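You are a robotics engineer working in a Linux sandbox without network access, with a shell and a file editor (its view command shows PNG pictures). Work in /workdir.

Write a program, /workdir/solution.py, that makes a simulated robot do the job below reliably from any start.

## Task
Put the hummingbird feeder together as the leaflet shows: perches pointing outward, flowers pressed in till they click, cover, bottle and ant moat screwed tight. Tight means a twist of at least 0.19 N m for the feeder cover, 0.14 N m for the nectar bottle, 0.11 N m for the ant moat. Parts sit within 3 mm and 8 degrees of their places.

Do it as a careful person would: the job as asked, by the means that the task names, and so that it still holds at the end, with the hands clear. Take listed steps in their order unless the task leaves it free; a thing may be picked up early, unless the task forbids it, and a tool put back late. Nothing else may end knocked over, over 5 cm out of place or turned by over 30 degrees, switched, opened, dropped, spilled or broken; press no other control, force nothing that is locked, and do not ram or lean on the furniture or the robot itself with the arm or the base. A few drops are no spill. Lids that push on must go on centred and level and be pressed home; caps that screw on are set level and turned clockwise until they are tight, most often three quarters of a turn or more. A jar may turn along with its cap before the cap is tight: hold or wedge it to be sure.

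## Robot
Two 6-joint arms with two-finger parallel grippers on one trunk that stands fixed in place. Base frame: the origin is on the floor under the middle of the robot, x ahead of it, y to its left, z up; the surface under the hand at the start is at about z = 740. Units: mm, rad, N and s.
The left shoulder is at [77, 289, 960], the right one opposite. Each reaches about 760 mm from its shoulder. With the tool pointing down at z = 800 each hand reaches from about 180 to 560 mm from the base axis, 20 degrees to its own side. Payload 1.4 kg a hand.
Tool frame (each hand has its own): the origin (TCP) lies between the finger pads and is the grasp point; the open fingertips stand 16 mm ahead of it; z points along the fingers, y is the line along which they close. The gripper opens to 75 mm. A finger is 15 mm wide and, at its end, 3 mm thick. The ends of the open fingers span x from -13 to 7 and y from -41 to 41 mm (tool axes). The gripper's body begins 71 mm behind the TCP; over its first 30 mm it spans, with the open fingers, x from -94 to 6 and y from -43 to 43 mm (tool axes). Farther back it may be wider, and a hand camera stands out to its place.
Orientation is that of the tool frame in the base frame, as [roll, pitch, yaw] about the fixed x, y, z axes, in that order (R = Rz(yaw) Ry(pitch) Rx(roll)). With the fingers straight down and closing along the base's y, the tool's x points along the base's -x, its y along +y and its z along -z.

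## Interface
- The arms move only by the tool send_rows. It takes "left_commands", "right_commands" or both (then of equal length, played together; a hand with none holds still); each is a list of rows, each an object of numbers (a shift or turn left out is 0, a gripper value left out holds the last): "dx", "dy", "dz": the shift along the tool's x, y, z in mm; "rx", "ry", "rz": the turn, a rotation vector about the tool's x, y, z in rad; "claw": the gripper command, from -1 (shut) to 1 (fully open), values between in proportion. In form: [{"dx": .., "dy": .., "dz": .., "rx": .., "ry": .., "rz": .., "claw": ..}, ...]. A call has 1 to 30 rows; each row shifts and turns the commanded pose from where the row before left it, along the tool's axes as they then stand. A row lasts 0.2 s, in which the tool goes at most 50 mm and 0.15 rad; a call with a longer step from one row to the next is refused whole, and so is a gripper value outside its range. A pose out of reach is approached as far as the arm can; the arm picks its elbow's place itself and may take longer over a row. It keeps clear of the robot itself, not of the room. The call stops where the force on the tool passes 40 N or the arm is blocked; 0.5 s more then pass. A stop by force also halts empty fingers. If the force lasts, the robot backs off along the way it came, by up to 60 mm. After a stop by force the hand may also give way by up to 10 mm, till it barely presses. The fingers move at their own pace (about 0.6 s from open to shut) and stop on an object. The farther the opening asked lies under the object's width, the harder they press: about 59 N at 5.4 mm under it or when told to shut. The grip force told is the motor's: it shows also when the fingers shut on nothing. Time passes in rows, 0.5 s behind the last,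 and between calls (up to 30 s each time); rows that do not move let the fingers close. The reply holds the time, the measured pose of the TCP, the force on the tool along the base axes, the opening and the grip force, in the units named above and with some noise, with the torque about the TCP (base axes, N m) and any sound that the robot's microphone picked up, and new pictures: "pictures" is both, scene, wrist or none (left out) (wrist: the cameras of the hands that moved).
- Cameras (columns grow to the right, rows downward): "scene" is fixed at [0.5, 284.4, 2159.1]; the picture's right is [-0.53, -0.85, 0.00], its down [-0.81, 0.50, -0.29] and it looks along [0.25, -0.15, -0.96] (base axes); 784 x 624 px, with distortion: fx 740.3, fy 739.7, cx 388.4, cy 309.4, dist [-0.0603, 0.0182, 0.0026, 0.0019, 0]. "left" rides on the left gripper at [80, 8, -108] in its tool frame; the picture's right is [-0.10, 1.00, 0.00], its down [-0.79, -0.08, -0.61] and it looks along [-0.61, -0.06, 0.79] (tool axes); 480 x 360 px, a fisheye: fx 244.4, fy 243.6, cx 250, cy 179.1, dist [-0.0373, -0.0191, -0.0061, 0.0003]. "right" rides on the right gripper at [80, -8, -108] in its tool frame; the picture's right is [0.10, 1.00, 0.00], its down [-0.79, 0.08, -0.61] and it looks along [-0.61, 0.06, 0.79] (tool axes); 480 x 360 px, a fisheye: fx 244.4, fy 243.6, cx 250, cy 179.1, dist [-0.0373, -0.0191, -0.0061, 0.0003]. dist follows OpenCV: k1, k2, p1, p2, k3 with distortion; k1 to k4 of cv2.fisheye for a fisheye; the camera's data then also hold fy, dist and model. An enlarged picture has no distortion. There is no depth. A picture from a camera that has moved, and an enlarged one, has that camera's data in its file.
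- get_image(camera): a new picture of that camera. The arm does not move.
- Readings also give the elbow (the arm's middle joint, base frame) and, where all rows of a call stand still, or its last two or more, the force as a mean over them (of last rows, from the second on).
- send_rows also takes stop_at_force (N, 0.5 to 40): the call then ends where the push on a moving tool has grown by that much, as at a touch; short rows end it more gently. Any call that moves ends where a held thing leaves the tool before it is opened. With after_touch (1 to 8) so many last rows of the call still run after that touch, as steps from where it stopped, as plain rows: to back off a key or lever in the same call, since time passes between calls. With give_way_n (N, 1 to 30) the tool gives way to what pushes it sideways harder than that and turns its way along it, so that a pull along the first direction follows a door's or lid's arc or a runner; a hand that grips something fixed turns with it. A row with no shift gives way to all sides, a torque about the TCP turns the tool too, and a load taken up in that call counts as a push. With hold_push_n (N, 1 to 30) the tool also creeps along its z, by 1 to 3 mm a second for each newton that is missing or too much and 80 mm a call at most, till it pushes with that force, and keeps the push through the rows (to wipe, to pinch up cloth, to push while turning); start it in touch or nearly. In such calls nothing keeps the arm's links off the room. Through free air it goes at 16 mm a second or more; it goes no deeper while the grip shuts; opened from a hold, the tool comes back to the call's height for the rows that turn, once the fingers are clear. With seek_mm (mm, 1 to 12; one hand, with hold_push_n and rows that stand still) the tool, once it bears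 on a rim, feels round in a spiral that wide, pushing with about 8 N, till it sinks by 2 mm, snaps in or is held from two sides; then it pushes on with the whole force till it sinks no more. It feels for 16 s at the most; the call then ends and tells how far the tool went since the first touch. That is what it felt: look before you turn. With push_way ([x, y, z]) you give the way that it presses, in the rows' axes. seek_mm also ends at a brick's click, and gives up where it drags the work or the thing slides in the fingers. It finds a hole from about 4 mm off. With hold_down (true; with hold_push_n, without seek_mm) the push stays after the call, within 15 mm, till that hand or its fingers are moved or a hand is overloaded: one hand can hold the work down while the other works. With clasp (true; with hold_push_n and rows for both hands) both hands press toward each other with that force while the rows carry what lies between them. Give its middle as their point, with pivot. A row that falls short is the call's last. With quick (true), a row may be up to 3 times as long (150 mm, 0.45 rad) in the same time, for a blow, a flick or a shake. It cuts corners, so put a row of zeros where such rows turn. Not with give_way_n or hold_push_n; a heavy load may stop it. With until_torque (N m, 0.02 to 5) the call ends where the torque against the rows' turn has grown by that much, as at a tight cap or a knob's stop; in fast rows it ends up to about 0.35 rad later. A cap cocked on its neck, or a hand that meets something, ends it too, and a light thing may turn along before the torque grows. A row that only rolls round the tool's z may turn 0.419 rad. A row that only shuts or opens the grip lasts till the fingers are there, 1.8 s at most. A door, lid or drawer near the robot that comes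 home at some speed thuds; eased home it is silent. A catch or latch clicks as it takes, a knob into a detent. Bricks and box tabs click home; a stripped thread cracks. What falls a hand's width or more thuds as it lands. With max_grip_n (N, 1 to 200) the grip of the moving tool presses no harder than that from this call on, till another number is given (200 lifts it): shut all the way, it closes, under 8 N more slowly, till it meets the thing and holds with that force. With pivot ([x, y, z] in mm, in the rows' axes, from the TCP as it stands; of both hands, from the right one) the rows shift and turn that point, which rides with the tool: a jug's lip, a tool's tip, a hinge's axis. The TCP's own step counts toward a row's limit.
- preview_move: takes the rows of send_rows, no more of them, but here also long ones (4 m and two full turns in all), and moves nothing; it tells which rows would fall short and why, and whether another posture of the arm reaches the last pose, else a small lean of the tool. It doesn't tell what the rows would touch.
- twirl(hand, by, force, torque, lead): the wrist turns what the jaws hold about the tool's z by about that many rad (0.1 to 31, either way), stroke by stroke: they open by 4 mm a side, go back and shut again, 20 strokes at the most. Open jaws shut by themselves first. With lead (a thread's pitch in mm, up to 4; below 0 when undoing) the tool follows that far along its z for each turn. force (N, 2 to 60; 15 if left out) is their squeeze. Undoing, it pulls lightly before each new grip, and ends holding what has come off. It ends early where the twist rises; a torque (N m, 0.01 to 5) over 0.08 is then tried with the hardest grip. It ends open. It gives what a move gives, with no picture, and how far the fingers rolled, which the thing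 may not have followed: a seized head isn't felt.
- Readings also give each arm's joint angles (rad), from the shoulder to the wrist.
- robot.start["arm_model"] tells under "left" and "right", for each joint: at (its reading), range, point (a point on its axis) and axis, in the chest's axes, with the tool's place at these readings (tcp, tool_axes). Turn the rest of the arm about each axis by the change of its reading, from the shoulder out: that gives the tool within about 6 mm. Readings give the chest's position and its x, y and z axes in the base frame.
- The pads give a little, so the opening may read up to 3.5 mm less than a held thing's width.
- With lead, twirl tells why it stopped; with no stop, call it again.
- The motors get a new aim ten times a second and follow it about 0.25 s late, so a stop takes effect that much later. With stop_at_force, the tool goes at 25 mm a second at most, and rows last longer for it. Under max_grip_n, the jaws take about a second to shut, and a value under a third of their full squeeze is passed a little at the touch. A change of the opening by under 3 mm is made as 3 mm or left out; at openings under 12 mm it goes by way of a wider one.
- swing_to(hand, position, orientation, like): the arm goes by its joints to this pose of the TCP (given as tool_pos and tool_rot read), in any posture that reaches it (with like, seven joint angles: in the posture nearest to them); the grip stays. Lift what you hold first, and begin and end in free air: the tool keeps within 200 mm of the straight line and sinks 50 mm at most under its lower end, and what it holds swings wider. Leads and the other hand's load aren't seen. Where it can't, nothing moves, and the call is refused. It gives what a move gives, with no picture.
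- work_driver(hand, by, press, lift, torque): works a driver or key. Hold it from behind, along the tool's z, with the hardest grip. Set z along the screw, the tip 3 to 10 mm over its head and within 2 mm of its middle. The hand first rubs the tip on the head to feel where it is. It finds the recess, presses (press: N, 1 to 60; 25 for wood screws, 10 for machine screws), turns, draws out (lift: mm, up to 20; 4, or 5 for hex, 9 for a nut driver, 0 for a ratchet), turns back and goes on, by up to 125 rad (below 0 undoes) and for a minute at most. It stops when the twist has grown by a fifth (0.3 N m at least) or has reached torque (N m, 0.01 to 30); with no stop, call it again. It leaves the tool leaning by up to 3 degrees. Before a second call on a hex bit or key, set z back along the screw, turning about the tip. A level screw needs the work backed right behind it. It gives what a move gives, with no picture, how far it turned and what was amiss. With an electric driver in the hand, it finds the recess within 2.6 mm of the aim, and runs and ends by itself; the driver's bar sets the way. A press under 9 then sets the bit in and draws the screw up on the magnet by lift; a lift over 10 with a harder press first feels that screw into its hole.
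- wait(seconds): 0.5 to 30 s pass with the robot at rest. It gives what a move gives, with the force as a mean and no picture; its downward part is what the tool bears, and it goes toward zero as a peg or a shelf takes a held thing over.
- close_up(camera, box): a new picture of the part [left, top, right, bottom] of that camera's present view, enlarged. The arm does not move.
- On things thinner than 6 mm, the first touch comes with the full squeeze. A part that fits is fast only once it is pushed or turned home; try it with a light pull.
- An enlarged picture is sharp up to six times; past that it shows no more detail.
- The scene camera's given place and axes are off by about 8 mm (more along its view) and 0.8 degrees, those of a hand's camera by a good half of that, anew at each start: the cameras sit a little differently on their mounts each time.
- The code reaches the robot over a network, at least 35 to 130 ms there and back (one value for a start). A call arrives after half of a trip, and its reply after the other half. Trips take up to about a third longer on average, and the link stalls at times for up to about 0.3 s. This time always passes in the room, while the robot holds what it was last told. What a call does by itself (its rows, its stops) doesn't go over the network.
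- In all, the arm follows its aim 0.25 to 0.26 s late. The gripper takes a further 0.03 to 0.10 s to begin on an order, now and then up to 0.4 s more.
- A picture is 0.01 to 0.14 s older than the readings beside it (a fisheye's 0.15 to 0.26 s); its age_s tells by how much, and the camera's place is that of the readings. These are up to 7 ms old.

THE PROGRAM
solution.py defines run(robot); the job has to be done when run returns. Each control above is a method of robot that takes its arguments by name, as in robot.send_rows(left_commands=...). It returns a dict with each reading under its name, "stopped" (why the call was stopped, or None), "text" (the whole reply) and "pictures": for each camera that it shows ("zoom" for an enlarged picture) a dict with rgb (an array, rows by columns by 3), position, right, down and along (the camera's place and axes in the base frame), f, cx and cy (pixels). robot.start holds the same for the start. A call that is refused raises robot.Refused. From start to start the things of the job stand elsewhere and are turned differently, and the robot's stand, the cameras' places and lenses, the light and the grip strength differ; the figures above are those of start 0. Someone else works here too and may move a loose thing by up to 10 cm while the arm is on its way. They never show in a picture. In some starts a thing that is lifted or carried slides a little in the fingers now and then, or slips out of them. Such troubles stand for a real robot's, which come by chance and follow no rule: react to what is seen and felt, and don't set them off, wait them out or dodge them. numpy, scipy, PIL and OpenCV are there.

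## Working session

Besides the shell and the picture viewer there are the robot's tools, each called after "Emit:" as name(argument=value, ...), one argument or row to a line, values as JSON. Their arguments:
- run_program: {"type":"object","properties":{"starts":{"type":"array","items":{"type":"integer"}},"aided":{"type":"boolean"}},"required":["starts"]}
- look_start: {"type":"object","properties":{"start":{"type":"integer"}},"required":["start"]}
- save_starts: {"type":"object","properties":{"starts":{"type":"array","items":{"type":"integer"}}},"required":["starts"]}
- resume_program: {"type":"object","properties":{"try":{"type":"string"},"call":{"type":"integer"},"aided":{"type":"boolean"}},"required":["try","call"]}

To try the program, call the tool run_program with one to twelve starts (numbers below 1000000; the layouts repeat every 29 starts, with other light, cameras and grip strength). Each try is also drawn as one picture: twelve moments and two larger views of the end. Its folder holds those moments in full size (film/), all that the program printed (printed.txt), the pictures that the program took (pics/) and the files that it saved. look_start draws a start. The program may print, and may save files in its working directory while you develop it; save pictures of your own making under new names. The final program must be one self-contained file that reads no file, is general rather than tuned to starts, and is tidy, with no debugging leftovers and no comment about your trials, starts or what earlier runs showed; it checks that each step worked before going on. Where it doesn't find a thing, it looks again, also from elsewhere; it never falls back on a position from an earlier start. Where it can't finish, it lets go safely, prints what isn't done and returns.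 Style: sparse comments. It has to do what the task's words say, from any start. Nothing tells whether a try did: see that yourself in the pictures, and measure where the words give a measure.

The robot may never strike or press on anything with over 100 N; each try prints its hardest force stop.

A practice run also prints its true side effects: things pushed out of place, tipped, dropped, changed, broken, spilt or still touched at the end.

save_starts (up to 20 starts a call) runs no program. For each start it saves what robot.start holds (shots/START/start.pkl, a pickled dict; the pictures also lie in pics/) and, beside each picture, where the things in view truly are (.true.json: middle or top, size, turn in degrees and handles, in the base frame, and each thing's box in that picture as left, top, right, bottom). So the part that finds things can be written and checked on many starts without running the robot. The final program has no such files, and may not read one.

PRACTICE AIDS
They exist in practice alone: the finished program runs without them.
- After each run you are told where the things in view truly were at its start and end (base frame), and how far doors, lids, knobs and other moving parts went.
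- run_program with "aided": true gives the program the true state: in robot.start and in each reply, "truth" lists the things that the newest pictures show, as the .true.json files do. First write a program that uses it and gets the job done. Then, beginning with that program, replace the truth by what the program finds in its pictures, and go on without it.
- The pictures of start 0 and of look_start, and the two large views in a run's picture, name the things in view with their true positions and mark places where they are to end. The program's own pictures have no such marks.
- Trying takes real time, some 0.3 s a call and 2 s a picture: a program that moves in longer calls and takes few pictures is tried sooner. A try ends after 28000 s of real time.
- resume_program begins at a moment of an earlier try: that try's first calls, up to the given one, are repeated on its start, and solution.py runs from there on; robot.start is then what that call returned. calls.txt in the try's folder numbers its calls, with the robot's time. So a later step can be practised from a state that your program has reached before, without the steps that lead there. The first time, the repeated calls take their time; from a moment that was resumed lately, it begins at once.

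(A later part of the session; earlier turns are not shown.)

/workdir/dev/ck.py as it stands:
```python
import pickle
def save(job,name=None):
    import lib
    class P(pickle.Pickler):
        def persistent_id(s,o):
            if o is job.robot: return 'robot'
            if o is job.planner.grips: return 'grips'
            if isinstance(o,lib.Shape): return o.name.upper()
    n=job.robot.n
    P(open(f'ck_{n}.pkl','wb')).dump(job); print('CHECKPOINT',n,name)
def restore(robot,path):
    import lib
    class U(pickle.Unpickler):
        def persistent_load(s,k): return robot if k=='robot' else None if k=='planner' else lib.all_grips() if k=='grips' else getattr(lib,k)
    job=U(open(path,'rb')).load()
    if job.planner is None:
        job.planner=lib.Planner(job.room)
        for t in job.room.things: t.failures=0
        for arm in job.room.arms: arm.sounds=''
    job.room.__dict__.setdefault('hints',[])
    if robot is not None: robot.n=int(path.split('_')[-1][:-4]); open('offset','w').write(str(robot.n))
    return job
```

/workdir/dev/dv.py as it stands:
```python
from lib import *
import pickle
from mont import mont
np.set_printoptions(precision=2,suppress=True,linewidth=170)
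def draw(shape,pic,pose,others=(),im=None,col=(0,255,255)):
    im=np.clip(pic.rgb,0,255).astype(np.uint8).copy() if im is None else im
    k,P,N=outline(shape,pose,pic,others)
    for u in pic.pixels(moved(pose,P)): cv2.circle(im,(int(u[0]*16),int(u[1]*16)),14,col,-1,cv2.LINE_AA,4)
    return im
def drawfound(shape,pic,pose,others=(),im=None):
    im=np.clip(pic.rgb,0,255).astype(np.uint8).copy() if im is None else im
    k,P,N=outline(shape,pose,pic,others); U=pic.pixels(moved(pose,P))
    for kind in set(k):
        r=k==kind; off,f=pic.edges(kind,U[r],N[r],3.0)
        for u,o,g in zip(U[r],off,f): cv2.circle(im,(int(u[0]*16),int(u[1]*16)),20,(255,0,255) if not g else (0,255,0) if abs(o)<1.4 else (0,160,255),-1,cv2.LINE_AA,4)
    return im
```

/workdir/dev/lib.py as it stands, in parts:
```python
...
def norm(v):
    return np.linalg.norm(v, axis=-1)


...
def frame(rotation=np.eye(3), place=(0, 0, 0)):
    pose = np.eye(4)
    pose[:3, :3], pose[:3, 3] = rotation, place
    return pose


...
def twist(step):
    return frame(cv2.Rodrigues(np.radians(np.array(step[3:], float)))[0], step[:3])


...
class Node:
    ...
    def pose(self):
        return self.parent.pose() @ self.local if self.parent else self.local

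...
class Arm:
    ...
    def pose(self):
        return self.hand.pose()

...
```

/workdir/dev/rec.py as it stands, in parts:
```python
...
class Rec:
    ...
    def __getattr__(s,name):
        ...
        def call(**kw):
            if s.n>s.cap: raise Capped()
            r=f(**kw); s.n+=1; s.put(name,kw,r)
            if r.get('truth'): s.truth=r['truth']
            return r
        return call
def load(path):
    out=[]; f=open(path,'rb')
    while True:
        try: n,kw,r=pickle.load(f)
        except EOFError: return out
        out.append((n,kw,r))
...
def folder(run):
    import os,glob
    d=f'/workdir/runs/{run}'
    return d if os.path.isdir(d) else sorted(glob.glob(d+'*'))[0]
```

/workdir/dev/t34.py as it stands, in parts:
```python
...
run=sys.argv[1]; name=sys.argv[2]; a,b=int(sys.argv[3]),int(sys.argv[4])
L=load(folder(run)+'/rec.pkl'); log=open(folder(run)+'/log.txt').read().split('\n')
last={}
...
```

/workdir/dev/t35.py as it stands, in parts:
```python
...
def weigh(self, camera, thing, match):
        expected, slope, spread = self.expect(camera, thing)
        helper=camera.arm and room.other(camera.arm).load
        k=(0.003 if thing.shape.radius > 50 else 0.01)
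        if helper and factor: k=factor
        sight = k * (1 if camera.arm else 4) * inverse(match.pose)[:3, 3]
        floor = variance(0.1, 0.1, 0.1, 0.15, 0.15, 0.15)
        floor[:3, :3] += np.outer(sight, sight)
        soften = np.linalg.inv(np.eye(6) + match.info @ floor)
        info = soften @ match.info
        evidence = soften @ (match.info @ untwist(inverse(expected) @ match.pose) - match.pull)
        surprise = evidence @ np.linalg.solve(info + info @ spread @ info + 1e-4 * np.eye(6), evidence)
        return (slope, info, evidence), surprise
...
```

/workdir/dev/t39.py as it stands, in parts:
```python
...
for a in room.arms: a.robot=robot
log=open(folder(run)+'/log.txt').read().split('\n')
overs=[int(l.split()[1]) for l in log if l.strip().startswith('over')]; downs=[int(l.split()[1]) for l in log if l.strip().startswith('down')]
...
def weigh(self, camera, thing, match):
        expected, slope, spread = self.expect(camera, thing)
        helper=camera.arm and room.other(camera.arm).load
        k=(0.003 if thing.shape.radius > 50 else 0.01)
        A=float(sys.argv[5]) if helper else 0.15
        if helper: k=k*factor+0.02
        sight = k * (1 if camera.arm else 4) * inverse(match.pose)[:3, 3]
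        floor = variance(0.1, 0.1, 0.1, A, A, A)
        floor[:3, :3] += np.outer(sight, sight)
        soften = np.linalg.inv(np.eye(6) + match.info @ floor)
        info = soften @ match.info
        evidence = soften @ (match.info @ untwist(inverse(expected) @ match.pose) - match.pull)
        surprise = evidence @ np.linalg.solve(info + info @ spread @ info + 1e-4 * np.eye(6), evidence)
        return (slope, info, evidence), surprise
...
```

```bash
cd /workdir/dev; cat /tmp/bash_jobs.1000/3f69fabfc176/stdout; ./seg 047_start25 300 620 150 | grep -v "look .* basin\|around" | head -150
```

```text
 aimed 301 [-0.21 0.78 -0.59 -0.01 0.09 -0.18]
 gripped 302 perch 15.0 15.6 0.1 [-3.9, -3.2, 1.7]
 look 304 right perch True [ 0.4 0. 0.9 53.66] [352.9 75.8 766.4] 27.1
 plan 304 perch [('right', 'main', 38, 10, ([ 356., -160., 775.]))]
 look 306 right perch True [ 2.6 0. 0.87 49.97] [ 353.7 -170.7 791.4] 0.6
 over 307 [-1.07 1.43 19.88 0.43 -0.4 -0.08]
 over 309 [ 1.61 -3.29 -1.08 -0.36 0.04 1.15]
 over 311 [ 0.52 -0.89 -1.49 -0.35 0.25 0.09]
 over 313 [-1.94 -0.16 0.51 0. -0.12 -0.26]
 over 315 [-1.56 0.47 0.63 0.13 0.08 -0.13]
 over 317 [ 0.52 0.23 0.06 -0.14 0.17 0.15]
 down 318 21.6 24.4 [0.6, 0.1, 1.0] 
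 down 319 15.1 21.1 [-1.5, -1.1, 10.4] 
 pushed 320 -0.3 
 look 325 right perch True [ 0.81 0. 0.9 65.86] [ 351.6 -169.6 756.6] 0.5
 check perch True [-0.12 -0.15 0.56 0.32 0.34 -0.49]
CHECKPOINT 325 None
 plan 325 perch [('left', 'ends', 38, 38, ([350., 113., 774.])), ('right', 'main', 17, 10, ([ 445., -145., 775.]))]
 look 328 left perch True [10.39 0. 0.93 65.83] [655.7 105.5 745.2] 26.7
 look 330 left perch True [ 7.34 0. 0.91 61.51] [655.8 105.5 745.1] 26.7
 aimed 334 [-1.07 -0.54 0.71 0.18 -0.25 -0.05]
 gripped 335 perch 0.0 18.6 3.2 [-12.0, 2.5, 1.7]
SETBACK 335 the grip on the perch failed
 plan 337 perch [('left', 'main', 7, 7, ([360., 120., 770.])), ('right', 'main', 17, 10, ([ 445., -145., 775.]))]
 look 339 left perch True [28.4 0. 0.97 79.56] [436.9 544.4 746.4] 28.0
 look 341 left perch True [ 8.89 0. 0.88 61.71] [436.8 544.4 746.3] 28.1
 aimed 343 [-0.45 -0.3 -0.62 -0.1 0.01 0.12]
 gripped 344 perch 15.3 15.6 0.1 [-6.9, -3.1, 2.1]
 look 346 left perch True [ 1.36 0. 0.9 55.24] [436.5 544. 765.1] 26.3
 plan 346 perch [('left', 'main', 8, 9, ([359., 121., 770.])), ('right', 'main', 17, 10, ([ 445., -145., 775.]))]
 look 349 left perch True [ 3.44 0. 0.92 59.5 ] [352.7 125.2 767.3] 27.6
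 look 355 left perch True [ 1.62 0. 0.91 67.36] [354.7 122.3 745.9] 32.9
 plan 355 perch [('right', 'main', 13, 20, ([460., -61., 774.]))]
 look 359 right perch True [ 2.28 2. 0.91 56.07] [354.5 122.5 746.3] 27.2
 look 361 right perch True [ 6.72 0. 0.93 51.87] [354.7 123.4 746.7] 27.0
 aimed 365 [-0.53 0.47 2.05 -0.26 0.01 -0.12]
 gripped 366 perch 15.0 15.6 0.1 [-5.1, -8.2, 2.2]
 look 368 right perch True [ 0.89 0. 0.99 35. ] [354.9 124.9 764.4] 26.6
 plan 368 perch [('right', 'main', 7, 20, ([ 443., -142., 776.]))]
 look 371 right perch True [ 7.11 0. 0.88 26.45] [ 458.3 -157.3 787.8] 0.7
 over 372 [-1.69 0.62 15.65 -0.55 0.77 0.8 ]
 over 374 [ 0.72 0.02 2.8 0.17 -0. 0.14]
 over 376 [ 0.92 -0.75 -0.08 0.42 -0.27 -0.2 ]
 over 378 [ 0.87 0.41 -0.11 0.31 -0.26 0.22]
 over 380 [ 0.15 0.2 -1.45 0.13 -0.07 0.17]
 over 382 [ 1.03 -0.31 0.91 0.2 -0.16 0.16]
 over 384 [ 0.92 0.31 -0.66 0.17 0.1 -0.43]
 over 386 [0.07 0.42 1.18 0.44 0.21 0.02]
 down 387 20.7 24.4 [-1.0, 0.4, 1.3] 
 down 388 17.1 21.1 [1.8, -0.2, 12.4] 
 pushed 389 1.8 
 look 394 right perch True [ 0.69 0. 0.93 43.01] [ 457.5 -157. 756.7] 0.1
 check perch True [ 0.04 0.27 0.47 -0.07 -0.11 -0.23]
CHECKPOINT 394 None
 look 397 left perch True [30.54 0. 0.92 71.58] [655.8 106.6 744.7] 26.7
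 look 399 left perch True [ 4.52 2. 0.9 53.23] [658.2 104. 745.9] 26.5
 plan 399 perch [('left', 'ends', 37, 38, ([350., 113., 774.])), ('right', 'main', 17, 10, ([462., -60., 775.]))]
 look 401 left perch True [13.75 0. 0.96 71.38] [658.7 104.7 744.3] 26.6
 look 403 left perch True [ 4.26 0. 0.95 66.53] [658.6 104.6 744.3] 26.7
 aimed 407 [-0.61 -1.2 -0.41 0.08 -0.18 0.1 ]
 gripped 408 perch 18.1 18.6 3.2 [-7.7, 1.7, 1.9]
 look 410 left perch True [ 0.69 0. 0.97 57.3 ] [657.5 105.7 761.6] 26.1
 plan 410 perch [('left', 'ends', 37, 38, ([350., 113., 773.])), ('right', 'main', 17, 10, ([462., -60., 775.]))]
 look 412 left perch True [ 2.12 0. 0.97 58.16] [353.4 123.9 765.8] 26.1
 look 417 left perch True [ 0.33 0. 0.95 65.89] [354.9 124.5 745.4] 26.9
 plan 417 perch [('right', 'main', 17, 10, ([462., -60., 775.]))]
 look 422 right perch True [10.24 0. 0.97 61.69] [355. 126.1 745. ] 27.0
 look 424 right perch True [ 1.62 0. 0.95 59.6 ] [355. 126.2 744.9] 27.0
 aimed 426 [ 0.41 0.88 -0.98 -0.08 0.01 0.02]
 gripped 427 perch 15.0 15.6 0.1 [2.6, 8.9, 2.5]
 look 429 right perch True [ 0.03 0. 0.95 34.41] [355.7 127.7 765.8] 26.7
 plan 429 perch [('right', 'main', 17, 10, ([463., -60., 774.]))]
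 look 432 right perch True [ 2.22 0. 0.93 33.04] [478.5 -53.9 789.8] 0.7
 over 433 [-1.04 -1.09 17.8 -0.66 0.55 0.76]
 over 435 [-2.74 1.65 -3.63 0.63 0.75 -1.23]
 over 437 [ 0.25 1.73 -1.17 0.61 0.03 -0.2 ]
 over 439 [ 0.41 0.25 -1.09 0.34 0.19 -0.27]
 over 441 [-0.23 -0.22 -1.11 0.19 0.31 -0.03]
 down 442 26.3 24.4 [5.4, 2.8, 4.2] 
 nudged 443 26.3 
 look 444 right perch True [ 2.08 0. 0.91 25.21] [478.8 -51.9 767. ] 0.2
 misjudged 445 [ 1.14 0.89 -0.34] [ 0.67 0.07 -0.74]
 look 447 right perch True [ 0.33 0. 0.82 22.63] [480.7 -50.1 773.7] 0.9
 over 448 [ 2.77 1.05 1.16 0.38 -1.33 0.35]
 over 450 [-2.92 -0.74 2.36 -0.05 0.79 -0.33]
 over 452 [ 0.32 -1.9 1.54 0.19 -0. -0.06]
 over 454 [-1.69 2.87 -1.26 0.06 0.06 0.18]
 over 456 [-0.28 0.21 0.3 0.01 0.12 -0.02]
 down 457 26.4 24.4 [-0.5, -0.4, 6.8] 
 nudged 458 26.6 
 look 459 right perch True [ 0.81 0. 0.86 22.56] [479.4 -51.5 767. ] 0.3
 misjudged 460 [ 1.75 1.14 -0.42] [ 0.66 0.06 -0.75]
 look 462 right perch True [ 2.29 0. 0.9 30.06] [480.8 -50.9 772.8] 0.1
 look 465 left perch True [ 6.1 0. 0.77 22.53] [480.5 -50.9 771.9] 0.1
 look 468 left perch True [12.95 0. 0.77 27.88] [480.1 -50.9 772.6] 0.3
 look 469 right perch True [ 4.41 0. 0.92 31.5 ] [480.1 -50.9 772.6] 0.2
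 look 472 left perch True [ 5.63 0. 0.79 29.57] [480. -50.9 772.7] 0.3
 over 472 [2.39 0.96 0.72 0.19 0.27 0.25]
 look 476 left perch True [ 6.14 0. 0.8 28.49] [475.6 -54.5 772.6] 0.8
 over 476 [-3.12 -0.21 0.78 0.28 0.81 -0.43]
 look 480 left perch True [ 4.27 0. 0.79 29.24] [477.7 -53.3 771.1] 0.4
 over 480 [-0.64 -0.21 -0.94 0.32 -0.1 0.03]
 look 484 left perch True [ 3.09 0. 0.81 30.95] [479.8 -52.6 774.5] 0.4
 over 484 [ 1.56 -0.49 2.31 -0.18 -0.29 0.21]
 look 488 left perch True [ 5.49 0. 0.77 26.9 ] [479.1 -54.3 772.6] 0.1
 over 488 [ 0.27 -1.63 0.54 -0.07 0.03 -0.03]
 look 492 left perch True [ 2.96 0. 0.78 28.33] [478.8 -52.7 771.8] 0.2
 over 492 [ 0.6 -0.06 -0.32 0.08 -0.08 -0.14]
 down 493 26.4 24.4 [-0.6, -1.6, 4.7] 
 nudged 494 26.5 
 look 496 right perch True [ 1.26 0. 0.85 25.32] [480. -49.7 773.5] 0.6
 look 499 left perch True [ 7.2 0. 0.77 26.71] [479.7 -49.8 772.9] 0.6
 over 499 [ 2.65 2.09 0.64 -0.09 -0.53 0.21]
 look 503 left perch True [ 5.71 0. 0.8 28.49] [475.5 -55.5 772.2] 0.8
 over 503 [-3.56 -1.14 0.34 -0.07 0.87 -0.28]
 look 507 left perch True [ 5.25 0. 0.77 26.53] [479.1 -52.8 773.2] 0.2
 over 507 [ 0.84 -0.26 1.1 0.11 -0.07 -0.19]
 look 511 left perch True [ 3.88 0. 0.78 27.61] [479.9 -52.2 772.5] 0.2
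 over 511 [ 1.85 -0.15 0.39 -0.04 -0.15 0.24]
 look 515 left perch True [ 5.62 0. 0.75 24.44] [477.7 -50.8 772.4] 0.1
 over 515 [ 0.48 2.17 0.33 0.02 -0.01 -0.03]
 look 519 left perch True [ 2.16 0. 0.78 27.25] [478.4 -51.8 772.4] 0.1
 over 519 [0.75 0.92 0.28 0.01 0.01 0.08]
 look 523 left perch True [ 3.26 0. 0.75 23.29] [477.8 -53.8 773.3] 0.1
 over 523 [-0.61 -0.57 1.19 0.04 0.1 -0.04]
 look 527 left perch True [ 3.19 0. 0.76 24.98] [478.6 -53.3 772.3] 0.2
 over 527 [ 0.32 -0.5 0.19 -0.03 -0.11 -0.06]
 down 528 26.3 24.4 [5.7, 3.0, 6.6] 
 nudged 529 26.5 
 look 531 right perch True [ 3.08 0. 0.83 24.26] [480.1 -52. 774.3] 0.8
 look 534 left perch True [ 7.25 0. 0.77 26.39] [479.9 -52.1 773.6] 0.8
 over 534 [ 1.14 -0.01 1.27 -0.08 -0.71 0.26]
 look 538 left perch True [ 3.58 0. 0.77 26.13] [477.1 -55.1 773.8] 0.6
 over 538 [-2.74 -1.34 1.89 -0.01 0.68 -0.44]
 look 542 left perch True [ 4.64 0. 0.79 29.24] [479.4 -53.2 771.9] 0.2
 over 542 [ 0.19 -0.73 -0.24 0.23 0.06 -0.13]
 look 546 left perch True [ 5.63 0. 0.77 26.46] [477.7 -51.7 771.2] 0.2
 over 546 [-0.69 1.33 -1.01 0.11 -0.05 0.19]
 look 550 left perch True [ 4.25 0. 0.78 27.28] [478.9 -51.8 772.2] 0.1
 over 550 [ 0.33 0.73 0.09 -0.13 0.11 -0.01]
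 look 554 left perch True [ 5. 0. 0.77 26.08] [477.7 -51.7 771.9] 0.1
 over 554 [-0.76 1.41 -0.28 0.08 0.05 -0.02]
 look 558 left perch True [ 3.16 0. 0.77 26.56] [479.4 -52.4 772.7] 0.1
 over 558 [ 0.57 0.05 0.56 -0.02 0.01 0.07]
 down 559 25.9 24.4 [-1.3, -1.2, 1.5] 
 nudged 560 25.9 
 look 562 right perch True [ 4.55 0. 0.89 28.69] [482.1 -51.1 772.7] 0.8
 look 565 left perch True [ 6.7 0. 0.75 25.16] [481.7 -51.2 772.2] 0.6
 over 565 [ 4.85 -0.62 -0.16 -0.16 -0.5 0.32]
 look 569 left perch True [ 8.84 0. 0.8 28.24] [475.3 -54.7 774.2] 0.6
```

```bash
cd /workdir/dev; cat /tmp/bash_jobs.1000/3f69fabfc176/stdout; export OMP_NUM_THREADS=1; ./seg 047_start25 569 1000 150 | grep -v "look \|around\|over " | head -90; python calls.py 047_start25 p 400 441 444 445 464 465 467 468 471
```

```text
 down 590 25.8 24.4 [-4.3, -3.0, 4.2] 
 nudged 591 25.9 
 down 613 25.0 24.4 [-7.0, -4.8, 3.7] 
 nudged 614 24.8 
 down 644 26.3 24.4 [4.9, 2.6, 5.7] 
 nudged 645 26.1 
 down 663 26.5 24.4 [-0.8, -1.1, 3.0] 
 nudged 664 24.6 
SETBACK 665 the perch did not go in
 plan 667 perch [('right', 'main', 10, 10, ([462., -58., 774.]))]
 down 678 26.7 24.4 [-4.7, -2.8, 1.8] 
 nudged 679 25.8 
 misjudged 681 [ 3.43 0.58 -0.65] [ 0.67 0.06 -0.74]
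 down 701 26.5 24.4 [4.7, 1.8, 3.8] 
 nudged 702 26.6 
 misjudged 704 [ 2.58 1.24 -0.57] [ 0.67 0.06 -0.74]
 down 730 26.1 24.4 [-1.7, -0.7, 2.9] 
 nudged 731 26.4 
 down 765 25.6 24.4 [0.7, -0.1, 5.8] 
 nudged 766 25.5 
 down 808 25.7 24.4 [0.9, 0.2, 0.8] 
 nudged 809 24.4 
 down 835 26.1 24.4 [-4.1, -3.0, 1.5] 
 nudged 836 25.2 
 down 878 25.0 24.4 [-3.8, -2.9, 2.5] 
 nudged 879 24.6 
 down 897 25.7 24.4 [-7.6, -4.6, 2.4] 
 nudged 898 25.5 
 down 932 25.5 24.4 [-5.7, -4.8, 0.8] 
 nudged 933 21.5 
 down 934 14.1 21.1 [-2.6, -0.3, 1.3] 
 pushed 936 -2.0 
 check perch True [-0.05 -0.05 0.21 -0.05 0.22 0.37]
CHECKPOINT 941 None
 plan 941 flower [('left', 'main', 30, 30, ([344., -84., 795.]))]
 aimed 950 [ 0.56 -0.12 1.06 0.17 0.12 0.3 ]
 gripped 951 flower 13.1 13.6 0.9 [-9.6, 2.1, 0.8]
 gripped 952 flower 12.7 13.6 0.9 [-4.2, 0.3, 0.9]
 plan 954 flower [('left', 'main', 30, 30, ([342., -83., 794.]))]
 down 963 18.7 17.5 [-2.3, 1.8, 9.4] 
 nudged 964 18.9 
 misjudged 966 [-0.09 0.95 -1.69] [-0.08 0.88 -0.46]
 down 978 20.8 17.5 [-1.6, 3.3, 8.7] 
 nudged 979 21.3 
 misjudged 981 [-0.24 3.17 -0.32] [-0.06 0.9 -0.44]
```

View /workdir/pics/m.png

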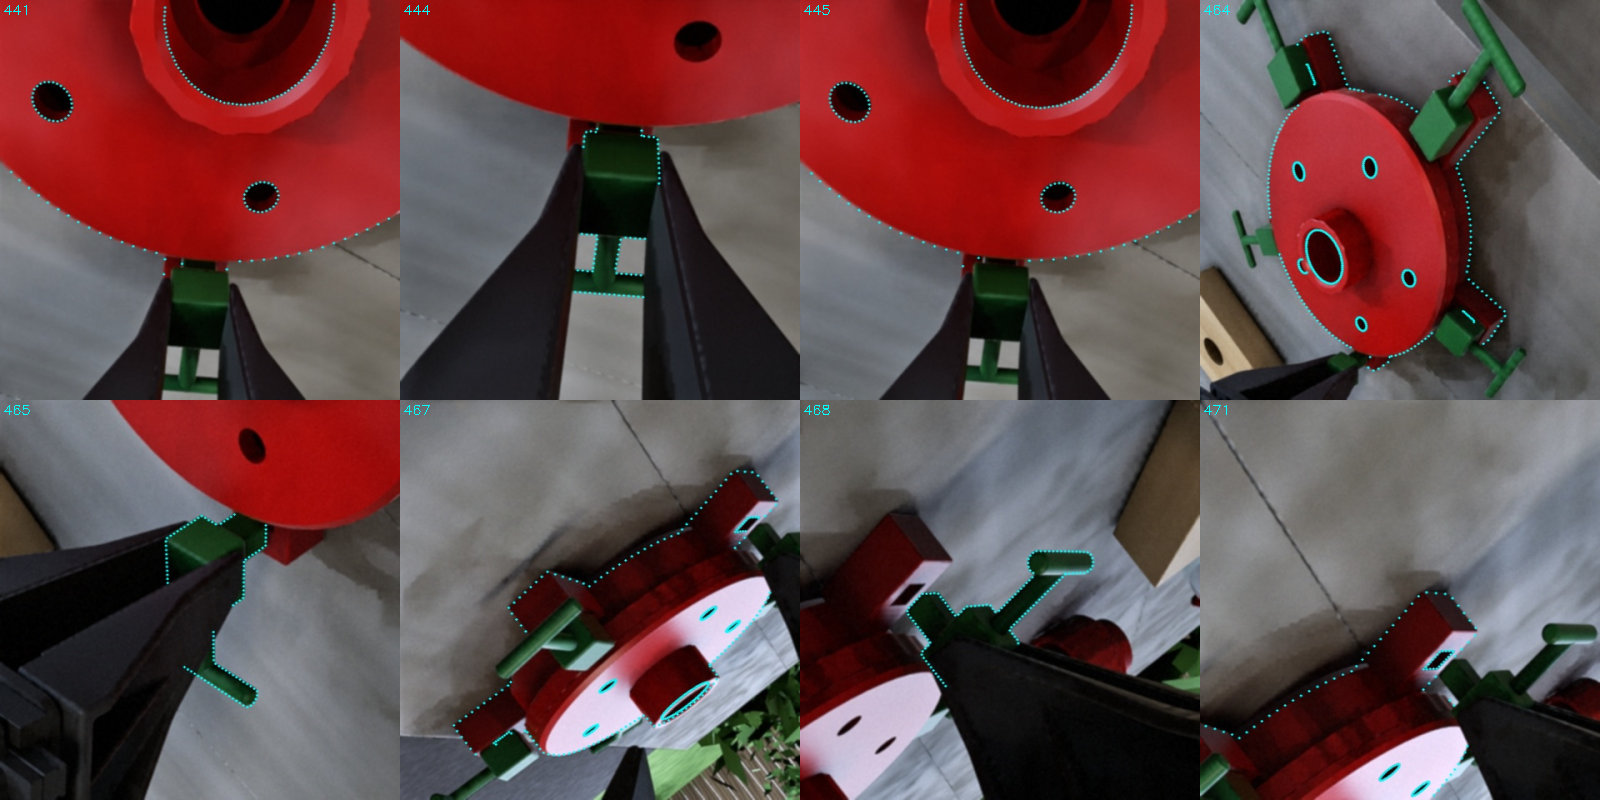

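```bash
cd /workdir/dev; cat /tmp/bash_jobs.1000/3f69fabfc176/stdout; export OMP_NUM_THREADS=1; cat > t40.py <<'E'
from exp import *
import sys,re
run=sys.argv[1]; name=sys.argv[2]; a,b=int(sys.argv[3]),int(sys.argv[4])
L=load(folder(run)+'/rec.pkl'); log=open(folder(run)+'/log.txt').read().split('\n')
last={}
overs={int(l.split()[1]):l for l in log if l.strip().startswith('over')}
downs={int(l.split()[1]):l for l in log if l.strip().startswith('down')}
for n in range(min(b,len(L))):
    r=L[n][2]
    for t in r.get('truth') or []: last[t['name']]=t
    if n>=a and n+1 in downs and n in overs:
        base=[t for k,t in last.items() if 'basin' in k or 'base' in k][0]
        m=max((t for k,t in last.items() if name in k and norm(np.subtract(t['centre'],base['centre'])[:2])<110),key=lambda t:t['centre'][2])
        d=np.array(m['centre'])-base['centre']
        print(n,base['centre'],base['yaw'],m['centre'],m['yaw'],'r %.1f az %.1f'%(norm(d[:2]),np.degrees(np.arctan2(d[1],d[0]))),overs[n].split('[')[1][:20],downs[n+1].split()[2])
print([ (k,t['centre'],t['yaw']) for k,t in last.items() if name in k or 'bas' in k])
E
python t40.py 047_start25 perch 200 945
```

```text
f 3 1
watched 646 err [-0.2 -1.2] | down 686 err [ 3.7 -6.9] | down 705 err [ 3.9 -8.1] | down 732 err [ 4.2 -7.7] | down 755 err [  5.8 -11.3] | down 778 err [ 11.  -14.8] | 
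watched 755 err [-0.4  0.3] | down 775 err [-0.8 -1. ] | down 802 err [-0.2  2.2] | down 821 err [-0.3  0.5] | down 840 err [-0.1  1. ] | down 867 err [0.1 0.1] | down 886 err [0.5 0.5] | 
watched 799 err [ 0.5 -0.4] | down 823 err [0.4 0.2] | down 842 err [-0.4 -0.1] | down 885 err [-0.1 -0.3] | down 912 err [0.9 2. ] | 
f 3 2
watched 646 err [-0.2 -1.2] | down 686 err [ 3.6 -6.8] | down 705 err [ 3.8 -8. ] | down 732 err [ 4.2 -7.8] | down 755 err [  8.6 -13.1] | down 778 err [ 10.1 -14.1] | 
watched 755 err [-0.6  0. ] | down 775 err [-0.7 -0.4] | down 802 err [-0.1  2.5] | down 821 err [-0.   0.9] | down 840 err [0.1 1.5] | down 867 err [0.1 0.4] | down 886 err [0.8 0.9] | 
watched 799 err [ 0.6 -0.3] | down 823 err [0.5 0. ] | down 842 err [-0.3 -0.2] | down 885 err [0.2 0.1] | down 912 err [1.2 2.3] | 
f 6 3
watched 646 err [-0.2 -1.2] | down 686 err [ 3.3 -6.9] | down 705 err [ 3.6 -8. ] | down 732 err [ 3.9 -7.5] | down 755 err [  5.4 -11. ] | down 778 err [ 10.4 -13.7] | 
watched 755 err [-0.6 -0.1] | down 775 err [-0.7 -0.4] | down 802 err [0.  2.6] | down 821 err [0.1 0.9] | down 840 err [0.3 1.6] | down 867 err [0.2 0.4] | down 886 err [0.8 1. ] | 
watched 799 err [ 0.6 -0.2] | down 823 err [ 0.4 -0. ] | down 842 err [-0.4 -0.3] | down 885 err [0.1 0. ] | down 912 err [1.2 2.4] | 
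209 [397.0, -96.0, 754.0] 43.0 [303.0, -74.0, 772.0] 169.0 r 96.5 az 166.8  0.19  0.42 -0.94  0 25.6
226 [397.0, -96.0, 754.0] 43.0 [305.0, -75.0, 771.0] 168.0 r 94.4 az 167.1 -0.55  0.33 -0.39  0 28.0
266 [397.0, -96.0, 754.0] 43.0 [304.0, -74.0, 774.0] 169.0 r 95.6 az 166.7  0.25 -0.59  0.03 -0 22.4
317 [397.0, -96.0, 754.0] 43.0 [304.0, -74.0, 757.0] 169.0 r 95.6 az 166.7  0.52  0.23  0.06 -0 21.6
386 [397.0, -96.0, 754.0] 43.0 [304.0, -74.0, 757.0] 169.0 r 95.6 az 166.7 0.07 0.42 1.18 0.44  20.7
441 [397.0, -96.0, 754.0] 43.0 [304.0, -74.0, 757.0] 169.0 r 95.6 az 166.7 -0.23 -0.22 -1.11  0 26.3
456 [397.0, -96.0, 754.0] 43.0 [304.0, -74.0, 757.0] 169.0 r 95.6 az 166.7 -0.28  0.21  0.3   0 26.4
492 [397.0, -96.0, 754.0] 43.0 [304.0, -74.0, 757.0] 169.0 r 95.6 az 166.7  0.6  -0.06 -0.32  0 26.4
527 [397.0, -96.0, 754.0] 43.0 [304.0, -74.0, 757.0] 169.0 r 95.6 az 166.7  0.32 -0.5   0.19 -0 26.3
558 [397.0, -96.0, 754.0] 43.0 [304.0, -74.0, 757.0] 169.0 r 95.6 az 166.7  0.57  0.05  0.56 -0 25.9
589 [397.0, -96.0, 754.0] 43.0 [304.0, -74.0, 757.0] 169.0 r 95.6 az 166.7  0.44 -0.14  0.27 -0 25.8
612 [397.0, -96.0, 754.0] 43.0 [304.0, -74.0, 757.0] 169.0 r 95.6 az 166.7 -0.13  0.54  0.54 -0 25.0
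643 [397.0, -95.0, 754.0] 43.0 [304.0, -74.0, 757.0] 169.0 r 95.3 az 167.3  0.16 -0.42 -0.34 -0 26.3
662 [397.0, -95.0, 754.0] 43.0 [304.0, -74.0, 757.0] 169.0 r 95.3 az 167.3  0.17  0.22 -0.23 -0 26.5
677 [397.0, -96.0, 754.0] 43.0 [304.0, -74.0, 757.0] 169.0 r 95.6 az 166.7  0.29  0.12 -1.03  0 26.7
700 [397.0, -96.0, 754.0] 43.0 [304.0, -74.0, 757.0] 169.0 r 95.6 az 166.7  0.93  0.1  -0.13 -0 26.5
729 [397.0, -96.0, 754.0] 43.0 [304.0, -74.0, 757.0] 169.0 r 95.6 az 166.7 -0.3  -0.3  -0.59  0 26.1
764 [397.0, -96.0, 754.0] 43.0 [304.0, -74.0, 757.0] 169.0 r 95.6 az 166.7  0.72  0.42  1.07 -0 25.6
807 [397.0, -96.0, 754.0] 43.0 [304.0, -74.0, 757.0] 169.0 r 95.6 az 166.7 -1.81 -0.35 -1.96 -0 25.7
834 [397.0, -96.0, 754.0] 43.0 [304.0, -74.0, 757.0] 169.0 r 95.6 az 166.7 -0.35 -0.48 -0.24  0 26.1
877 [397.0, -96.0, 754.0] 43.0 [304.0, -74.0, 757.0] 169.0 r 95.6 az 166.7 -1.52 -0.18 -0.68  0 25.0
896 [397.0, -96.0, 754.0] 43.0 [304.0, -74.0, 757.0] 169.0 r 95.6 az 166.7  0.18  0.25  0.93  0 25.7
931 [396.0, -96.0, 754.0] 43.0 [304.0, -74.0, 757.0] 169.0 r 94.6 az 166.6 -0.28 -0.38 -0.42  0 25.5
[('feeder basin', [396.0, -96.0, 754.0], 43.0), ('perch', [304.0, -74.0, 757.0], 169.0)]
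```

```bash
cd /workdir/dev; export OMP_NUM_THREADS=1; python - <<'E'
s=open('t40.py').read()
s=s.replace("    for t in r.get('truth') or []: last[t['name']]=t","    if r.get('truth'):\n        for i,t in enumerate(r['truth']): last[t['name']+str(i)*(name in t['name'])]=t\n        hist.append([t for t in r['truth'] if name in t['name']])").replace("last={}","last={};hist=[]")
s=s.replace("(t for k,t in last.items() if name in k and","(t for h in hist[-1:] for t in h if")
open('t40.py','w').write(s)
s=open('t35.py').read()
s=s.replace("if helper and factor: k=factor","A=1.0 if helper else 0.15\n        if helper: k=0.03").replace("0.15, 0.15, 0.15)","A, A, A)").replace("        soften =","        if helper: up=thing.pose()[2,:3]*factor; floor[:3,:3]+=np.outer(up,up)\n        soften =")
open('t39.py','w').write(s)
E
python t40.py 047_start25 perch 200 945; (python t39.py 047_start26 624 780 1.5 & python t39.py 047_start26 624 780 4; wait) | cut -c1-400
```

```text
209 [397.0, -96.0, 754.0] 43.0 [303.0, -74.0, 772.0] 169.0 r 96.5 az 166.8  0.19  0.42 -0.94  0 25.6
226 [397.0, -96.0, 754.0] 43.0 [305.0, -75.0, 771.0] 168.0 r 94.4 az 167.1 -0.55  0.33 -0.39  0 28.0
266 [397.0, -96.0, 754.0] 43.0 [304.0, -74.0, 774.0] 169.0 r 95.6 az 166.7  0.25 -0.59  0.03 -0 22.4
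317 [397.0, -96.0, 754.0] 43.0 [348.0, -171.0, 773.0] -119.0 r 89.6 az -123.2  0.52  0.23  0.06 -0 21.6
386 [397.0, -96.0, 754.0] 43.0 [455.0, -158.0, 774.0] -47.0 r 84.9 az -46.9 0.07 0.42 1.18 0.44  20.7
441 [397.0, -96.0, 754.0] 43.0 [475.0, -53.0, 771.0] 25.0 r 89.1 az 28.9 -0.23 -0.22 -1.11  0 26.3
456 [397.0, -96.0, 754.0] 43.0 [475.0, -53.0, 773.0] 25.0 r 89.1 az 28.9 -0.28  0.21  0.3   0 26.4
492 [397.0, -96.0, 754.0] 43.0 [476.0, -53.0, 773.0] 25.0 r 89.9 az 28.6  0.6  -0.06 -0.32  0 26.4
527 [397.0, -96.0, 754.0] 43.0 [476.0, -53.0, 773.0] 25.0 r 89.9 az 28.6  0.32 -0.5   0.19 -0 26.3
558 [397.0, -96.0, 754.0] 43.0 [477.0, -52.0, 774.0] 25.0 r 91.3 az 28.8  0.57  0.05  0.56 -0 25.9
589 [397.0, -96.0, 754.0] 43.0 [475.0, -52.0, 774.0] 25.0 r 89.6 az 29.4  0.44 -0.14  0.27 -0 25.8
612 [397.0, -96.0, 754.0] 43.0 [476.0, -53.0, 774.0] 25.0 r 89.9 az 28.6 -0.13  0.54  0.54 -0 25.0
643 [397.0, -95.0, 754.0] 43.0 [476.0, -51.0, 773.0] 25.0 r 90.4 az 29.1  0.16 -0.42 -0.34 -0 26.3
662 [397.0, -95.0, 754.0] 43.0 [474.0, -53.0, 773.0] 25.0 r 87.7 az 28.6  0.17  0.22 -0.23 -0 26.5
677 [397.0, -96.0, 754.0] 43.0 [476.0, -53.0, 772.0] 25.0 r 89.9 az 28.6  0.29  0.12 -1.03  0 26.7
700 [397.0, -96.0, 754.0] 43.0 [477.0, -52.0, 772.0] 25.0 r 91.3 az 28.8  0.93  0.1  -0.13 -0 26.5
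729 [397.0, -96.0, 754.0] 43.0 [476.0, -54.0, 773.0] 25.0 r 89.5 az 28.0 -0.3  -0.3  -0.59  0 26.1
764 [397.0, -96.0, 754.0] 43.0 [476.0, -52.0, 775.0] 25.0 r 90.4 az 29.1  0.72  0.42  1.07 -0 25.6
807 [397.0, -96.0, 754.0] 43.0 [474.0, -54.0, 771.0] 25.0 r 87.7 az 28.6 -1.81 -0.35 -1.96 -0 25.7
834 [397.0, -96.0, 754.0] 43.0 [474.0, -53.0, 773.0] 25.0 r 88.2 az 29.2 -0.35 -0.48 -0.24  0 26.1
877 [397.0, -96.0, 754.0] 43.0 [475.0, -55.0, 772.0] 25.0 r 88.1 az 27.7 -1.52 -0.18 -0.68  0 25.0
896 [397.0, -96.0, 754.0] 43.0 [476.0, -51.0, 774.0] 25.0 r 90.9 az 29.7  0.18  0.25  0.93  0 25.7
931 [396.0, -96.0, 754.0] 43.0 [474.0, -55.0, 773.0] 25.0 r 88.1 az 27.7 -0.28 -0.38 -0.42  0 25.5
[('feeder basin', [396.0, -96.0, 754.0], 43.0), ('perch1', [348.0, -171.0, 757.0], -119.0), ('perch2', [455.0, -158.0, 757.0], -47.0), ('perch3', [382.0, -2.0, 757.0], 97.0), ('perch4', [475.0, -53.0, 757.0], 25.0), ('perch5', [304.0, -74.0, 757.0], 169.0)]
watched 646 err [-0.2 -0.9] | down 686 err [-0.6 -0.2] | down 705 err [-0.7 -0.9] | down 732 err [-0.8  0.1] | down 755 err [-1.1 -0.2] | down 778 err [ 0.  -0.1] | 
watched 646 err [-0.2 -0.8] | down 686 err [-0.6 -0.2] | down 705 err [-0.7 -0.9] | down 732 err [-0.8  0.1] | down 755 err [-1.1 -0.1] | down 778 err [ 0.1 -0.2] | 
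```

```bash
cd /workdir/dev; export OMP_NUM_THREADS=1; ls /workdir/runs | tail -40 | tr '\n' ' '; cat > t41.py <<'E'
# drift of the first descent after lining up, by readings
from exp import *
import sys,glob,os
from lib import *
rows=[]
for f in sorted(glob.glob('/workdir/runs/%s_*'%sys.argv[1])):
    if not os.path.exists(f+'/rec.pkl'): continue
    L=load(f+'/rec.pkl'); log=open(f+'/log.txt').read().split('\n'); part=''; out=[]
    for i,l in enumerate(log):
        w=l.split()
        if w[:1]==['plan']: part=w[2]
        if w[:1]==['down'] and log[i-1].split()[0]=='over':
            n=int(w[1]); _,kw,r=L[n]; side='left' if 'left_commands' in kw else 'right'
            k=n-1
            while side+'_tool_pos' not in L[k][2]: k-=1
            P=lambda r: frame(Rotation.from_euler('xyz',r[side+'_tool_rot']).as_matrix(),r[side+'_tool_pos'])
            a=P(L[k][2]); b=P(r); c=a
            for q in kw[side+'_commands']: c=c@twist([q['dx'],q['dy'],q['dz'],*np.degrees([q['rx'],q['ry'],q['rz']])])
            d=b[:3,3]-c[:3,3]; ok=float(w[2])<=float(w[3]); o=np.array(log[i-1].split('[')[1].strip(']').split(),float)
            rows.append((part,ok,norm(d[:2]),d[2],norm(o[:2]))); out.append('%s%s%.1f/%.1f'%(part[0],'+' if ok else '-',norm(d[:2]),d[2]))
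    print(f[-8:],' '.join(out))
for part in ('perch','flower','cover','bottle','moat'):
    for ok in (True,False):
        a=np.array([r[2:] for r in rows if r[0]==part and r[1]==ok])
        if len(a): print(part,ok,len(a),np.percentile(a,[50,90],axis=0).T.round(1).tolist())
E
python t41.py 047; python t41.py 046
```

```text
040_start2 040_start3 041_start1 041_start16 041_start17 041_start2 041_start3 042_start1 043_start1 043_start2 043_start3 043_start4 043_start5 043_start6 044_start5 045_start5 046_start10 046_start11 046_start12 046_start13 046_start14 046_start15 046_start16 046_start17 046_start18 046_start7 046_start8 046_start9 047_start19 047_start20 047_start21 047_start22 047_start23 047_start24 047_start25 047_start26 047_start27 047_start28 047_start29 047_start7 _start19 c+1.0/2.8 p+0.5/-0.3 p-3.3/5.6 p-1.4/4.8 p-0.3/3.0 p+0.8/1.9 p+2.0/2.2 p+0.2/1.5 f+0.8/-0.2 f+1.2/1.4 f+0.4/0.4 f+0.4/-0.3 f+1.1/0.8 b+1.1/-1.5 m+1.1/-0.8
_start20 c+1.5/3.3 p+0.4/0.7
_start21 c+0.4/3.2 p+0.8/0.2 p+0.1/1.2 p+0.2/0.7 p+0.6/-0.5 p+0.4/0.5 f+0.6/-0.2 f+0.8/1.4 f+0.4/-0.1 f+0.3/2.7 f+0.5/0.5 b+0.6/0.3 m+0.3/1.0
_start22 c+0.7/3.0 p+1.1/0.4 p+1.0/1.1 p+1.1/1.7
_start23 c+2.0/2.8 p+0.3/1.3 p+0.7/1.7 p-0.1/2.8 p+0.9/-0.2 p-1.7/4.7 p-2.3/5.2 p-1.4/4.5 p-1.5/3.9
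_start24 c+1.5/3.0 p+0.7/0.8 p+0.2/0.3 p+0.3/2.1 p+0.5/1.2
_start25 c+1.6/3.0 p+0.9/2.6 p-1.2/3.5 p-1.1/5.3 p+1.2/1.0 p+0.7/0.2 p+0.7/-0.8 p-1.5/4.5 p-1.2/4.4 p-1.4/4.6 p-1.5/4.2 p-1.1/4.3 p-1.1/4.0 p-0.6/3.3 p-2.2/4.3 p-1.7/4.8 p-2.0/5.2 p-0.8/4.8 p-2.0/4.4 p-0.5/3.7 p-2.2/4.2 p-2.1/4.6 p-1.1/3.5 p-1.6/4.1 p-1.4/3.9 f-0.9/3.4 f-3.5/5.1 f+0.4/1.5 f+0.7/0.2 f+0.6/-0.2 f+1.3/2.2 f+0.8/1.7
_start26 c+0.7/2.7 p+0.6/0.4 p-0.7/4.0 p+0.6/-0.5 p+0.4/0.1 p+0.8/-0.6 p+0.5/-1.7 f+0.3/0.5 f+0.7/0.0 f+0.6/0.3 f+2.0/1.6 f-2.2/5.7 f+1.7/-0.2 b-1.8/3.9 b-1.2/3.5 b-1.0/3.3 b-1.2/3.4 b-0.1/2.7 b-0.3/3.2 b-0.6/2.8 b-0.7/2.7 b-1.1/2.9 b+0.4/-0.2 m+0.4/-1.7
_start27 
_start28 c+0.4/3.1 p+1.1/0.4 p-0.8/3.5 p+0.2/0.3 p+0.7/0.5 p-1.3/4.1 p+0.7/0.5 p+1.0/1.6 f+1.2/1.4 f+0.8/-0.0 f+0.5/-1.0 f+0.9/0.0 f+0.8/1.1 b+0.5/1.1 m-1.3/4.5 m-2.1/6.7 m-2.4/6.3 m-1.4/4.0 m-2.3/6.9 m-1.2/6.4 m-1.9/6.1 m-1.9/6.3 m-2.5/5.2 m+0.4/-0.8
_start29 c+0.6/3.0 p-1.3/4.0 p+0.2/0.5 p-0.6/3.4 p-1.8/2.9 p-1.3/5.0 p-1.5/3.9 p-0.8/3.9 p-0.6/3.3 p+0.5/0.5 p-1.1/3.7 p+0.7/-1.0 f+1.0/-0.2 f+0.9/0.1 f+0.3/-0.3 f+0.9/0.1 f+0.2/-0.4 b+1.2/-1.1 m+0.3/-0.9
7_start7 c+0.3/2.9 p+0.7/-0.9 p-0.6/3.8 p-0.3/4.1 p+0.6/1.0 p-2.1/5.1 p-2.4/5.6 p-2.4/5.6 p+0.3/2.7 p+0.3/0.5 p-1.2/3.6 f+0.2/-0.3 f+0.6/1.1 f+0.6/-1.1 f-0.4/3.1 f+0.3/1.2 b+0.5/-0.4 m-1.7/5.4 m-2.3/5.8 m-1.4/4.7 m-1.8/4.3 m-1.2/4.4 m-1.9/6.0 m-1.9/5.4 m-1.3/4.7 m-2.0/5.5 m-0.6/3.4 m-1.0/3.0
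perch True 41 [[0.6, 1.1], [0.5, 1.9], [0.4, 0.6]]
perch False 45 [[1.3, 2.2], [4.1, 5.2], [0.5, 0.8]]
flower True 34 [[0.7, 1.2], [0.2, 1.6], [0.4, 0.7]]
flower False 4 [[1.6, 3.1], [4.2, 5.5], [0.2, 0.4]]
cover True 11 [[0.7, 1.6], [3.0, 3.2], [0.4, 0.8]]
bottle True 6 [[0.6, 1.2], [-0.3, 0.7], [0.9, 1.1]]
bottle False 9 [[1.0, 1.3], [3.2, 3.6], [0.5, 1.0]]
moat True 5 [[0.4, 0.8], [-0.8, 0.3], [0.3, 0.8]]
moat False 20 [[1.9, 2.3], [5.4, 6.5], [0.5, 0.7]]
_start10 c+0.8/2.8 p+1.1/1.1 p+0.3/1.3 p-1.2/3.6 p-1.0/4.2 p+0.4/1.2 p+0.3/-1.0 p+0.3/1.3 f+0.2/0.1 f+0.7/1.0 f+0.3/0.0 f+0.5/-0.2 f+0.5/-0.9 b+0.6/2.0 m+0.3/0.2
_start11 c+0.5/3.1 p+0.4/0.5 p+0.6/-0.7 p+0.4/-0.2 p+0.7/0.1 p+0.5/-0.2 f+0.8/1.0 f+0.3/0.9 f+1.0/0.7 f+1.1/1.3 f+0.3/1.0 b+0.2/1.0 m+0.6/0.1
_start12 c+0.2/2.9 p+0.4/1.4 p-0.8/3.5 p+0.3/-0.1 p+0.5/0.1 p+0.9/-0.1 p+0.7/0.1 f+1.2/-0.1 f+0.4/0.4 f+1.4/-0.7 f+0.8/-0.5 f+0.9/0.1 b+0.3/-0.2 m+0.5/0.2
_start13 c+0.7/2.9 p+0.5/0.4 p+0.2/1.1 p-0.5/4.2 p-0.6/7.7 p+0.8/0.4 p+1.6/1.6 p+0.7/1.5 f+0.6/0.8 f+1.8/0.4 f-2.0/2.9 f+1.0/0.4 f+0.6/0.3 f+0.8/0.6 b+0.8/1.0 m-1.8/4.3 m-0.8/3.2 m+0.3/0.6
_start14 c+1.4/2.9 p+0.7/1.4 p+1.1/-0.9 p+0.9/-0.6 p+0.4/0.4 p+0.0/-0.1 f+1.0/0.5 f+1.4/1.5 f+1.1/0.7 f-2.8/4.1 f-2.4/7.5 f-3.5/5.1 f-0.6/3.5
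_start15 c+0.7/2.9 p+0.1/1.3 p+0.5/0.7 p+0.3/0.1 p+0.5/0.4 p+0.1/1.1 f+0.9/1.2 f+0.4/0.5 f+0.3/0.0 f+1.5/2.3 f+0.7/0.5 b+0.4/2.0 m+0.0/-0.7
_start16 c+0.6/2.8 p+1.2/-0.5 p+0.2/-1.1 p+0.6/-0.5 p+1.0/1.1 p+0.7/-0.5 f+1.0/0.6 f+0.5/-0.3 f+0.5/0.6 f+0.5/0.1 f+0.2/1.4 b-1.9/6.8 b-0.8/5.2 b-1.5/5.9 b-1.4/5.4 b-0.8/5.6 b-2.4/5.4 b-2.6/5.8 b-1.8/5.8 b-1.8/6.1 b+0.4/2.4 b-0.3/3.3 b+0.1/1.3 m+0.6/0.8
_start17 c+0.5/2.6 p+0.4/0.0 p+0.9/0.3 p+0.3/-0.0 p-1.7/3.7 p-1.0/3.0 p-1.5/4.4 p+0.5/1.6 p+0.4/1.7 f+0.5/0.8 f+0.7/0.7 f+0.4/1.4
_start18 c-1.7/5.9 c-1.3/4.7 c+1.3/3.8 p+0.5/0.6 p-0.9/2.5 p+1.1/0.2
6_start7 c+0.4/3.0 p+0.1/0.7 p+0.3/0.3 p+0.2/1.3 p+0.5/-0.7 p+0.4/0.1 f+0.5/0.5 f+0.3/0.8 f+0.3/-0.2 f+0.4/1.4 f+0.5/2.1 b+0.8/0.0
6_start8 c+0.5/3.0 p+0.8/0.2 p-1.8/3.4 p+0.7/2.0 p+0.3/0.9 p+0.4/0.3 p+0.6/1.0 p+0.2/0.6 f+0.6/0.4 f+0.6/-0.0 f+0.5/1.2 f+0.1/0.2 f+0.5/0.7 b+0.8/0.2 m+0.6/-0.9
6_start9 c+1.8/3.0 p+0.6/1.6 p+0.7/1.0 p-0.3/3.6 p-0.6/5.5 p+0.4/0.8 p+0.5/1.1 p+0.3/2.4 f+0.7/1.7 f+0.4/0.2 f+0.9/1.2 f+0.4/0.1 f+0.7/-0.6 b+1.2/1.3 m+1.0/0.8
perch True 58 [[0.5, 1.0], [0.4, 1.5], [0.5, 1.0]]
perch False 12 [[1.0, 1.7], [3.7, 5.4], [0.5, 1.6]]
flower True 51 [[0.6, 1.1], [0.5, 1.4], [0.5, 1.1]]
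flower False 5 [[2.4, 3.2], [4.1, 6.6], [0.4, 2.9]]
cover True 12 [[0.6, 1.4], [2.9, 3.1], [0.4, 0.5]]
cover False 2 [[1.5, 1.7], [5.3, 5.7], [0.2, 0.3]]
bottle True 10 [[0.5, 0.9], [1.2, 2.1], [0.8, 2.1]]
bottle False 10 [[1.6, 2.4], [5.7, 6.2], [0.8, 1.3]]
moat True 8 [[0.6, 0.7], [0.2, 0.8], [0.4, 0.8]]
moat False 2 [[1.3, 1.7], [3.8, 4.2], [0.3, 0.3]]
```

```bash
cd /workdir; grep -l "seek" runs/*/calls.txt 2>/dev/null | head -30; grep -h -i "seek" runs/*/calls.txt 2>/dev/null | cut -c1-260 | head -30; grep -n "seek" dev/*.py | cut -c1-200 | head
```

```text
(no output)
```

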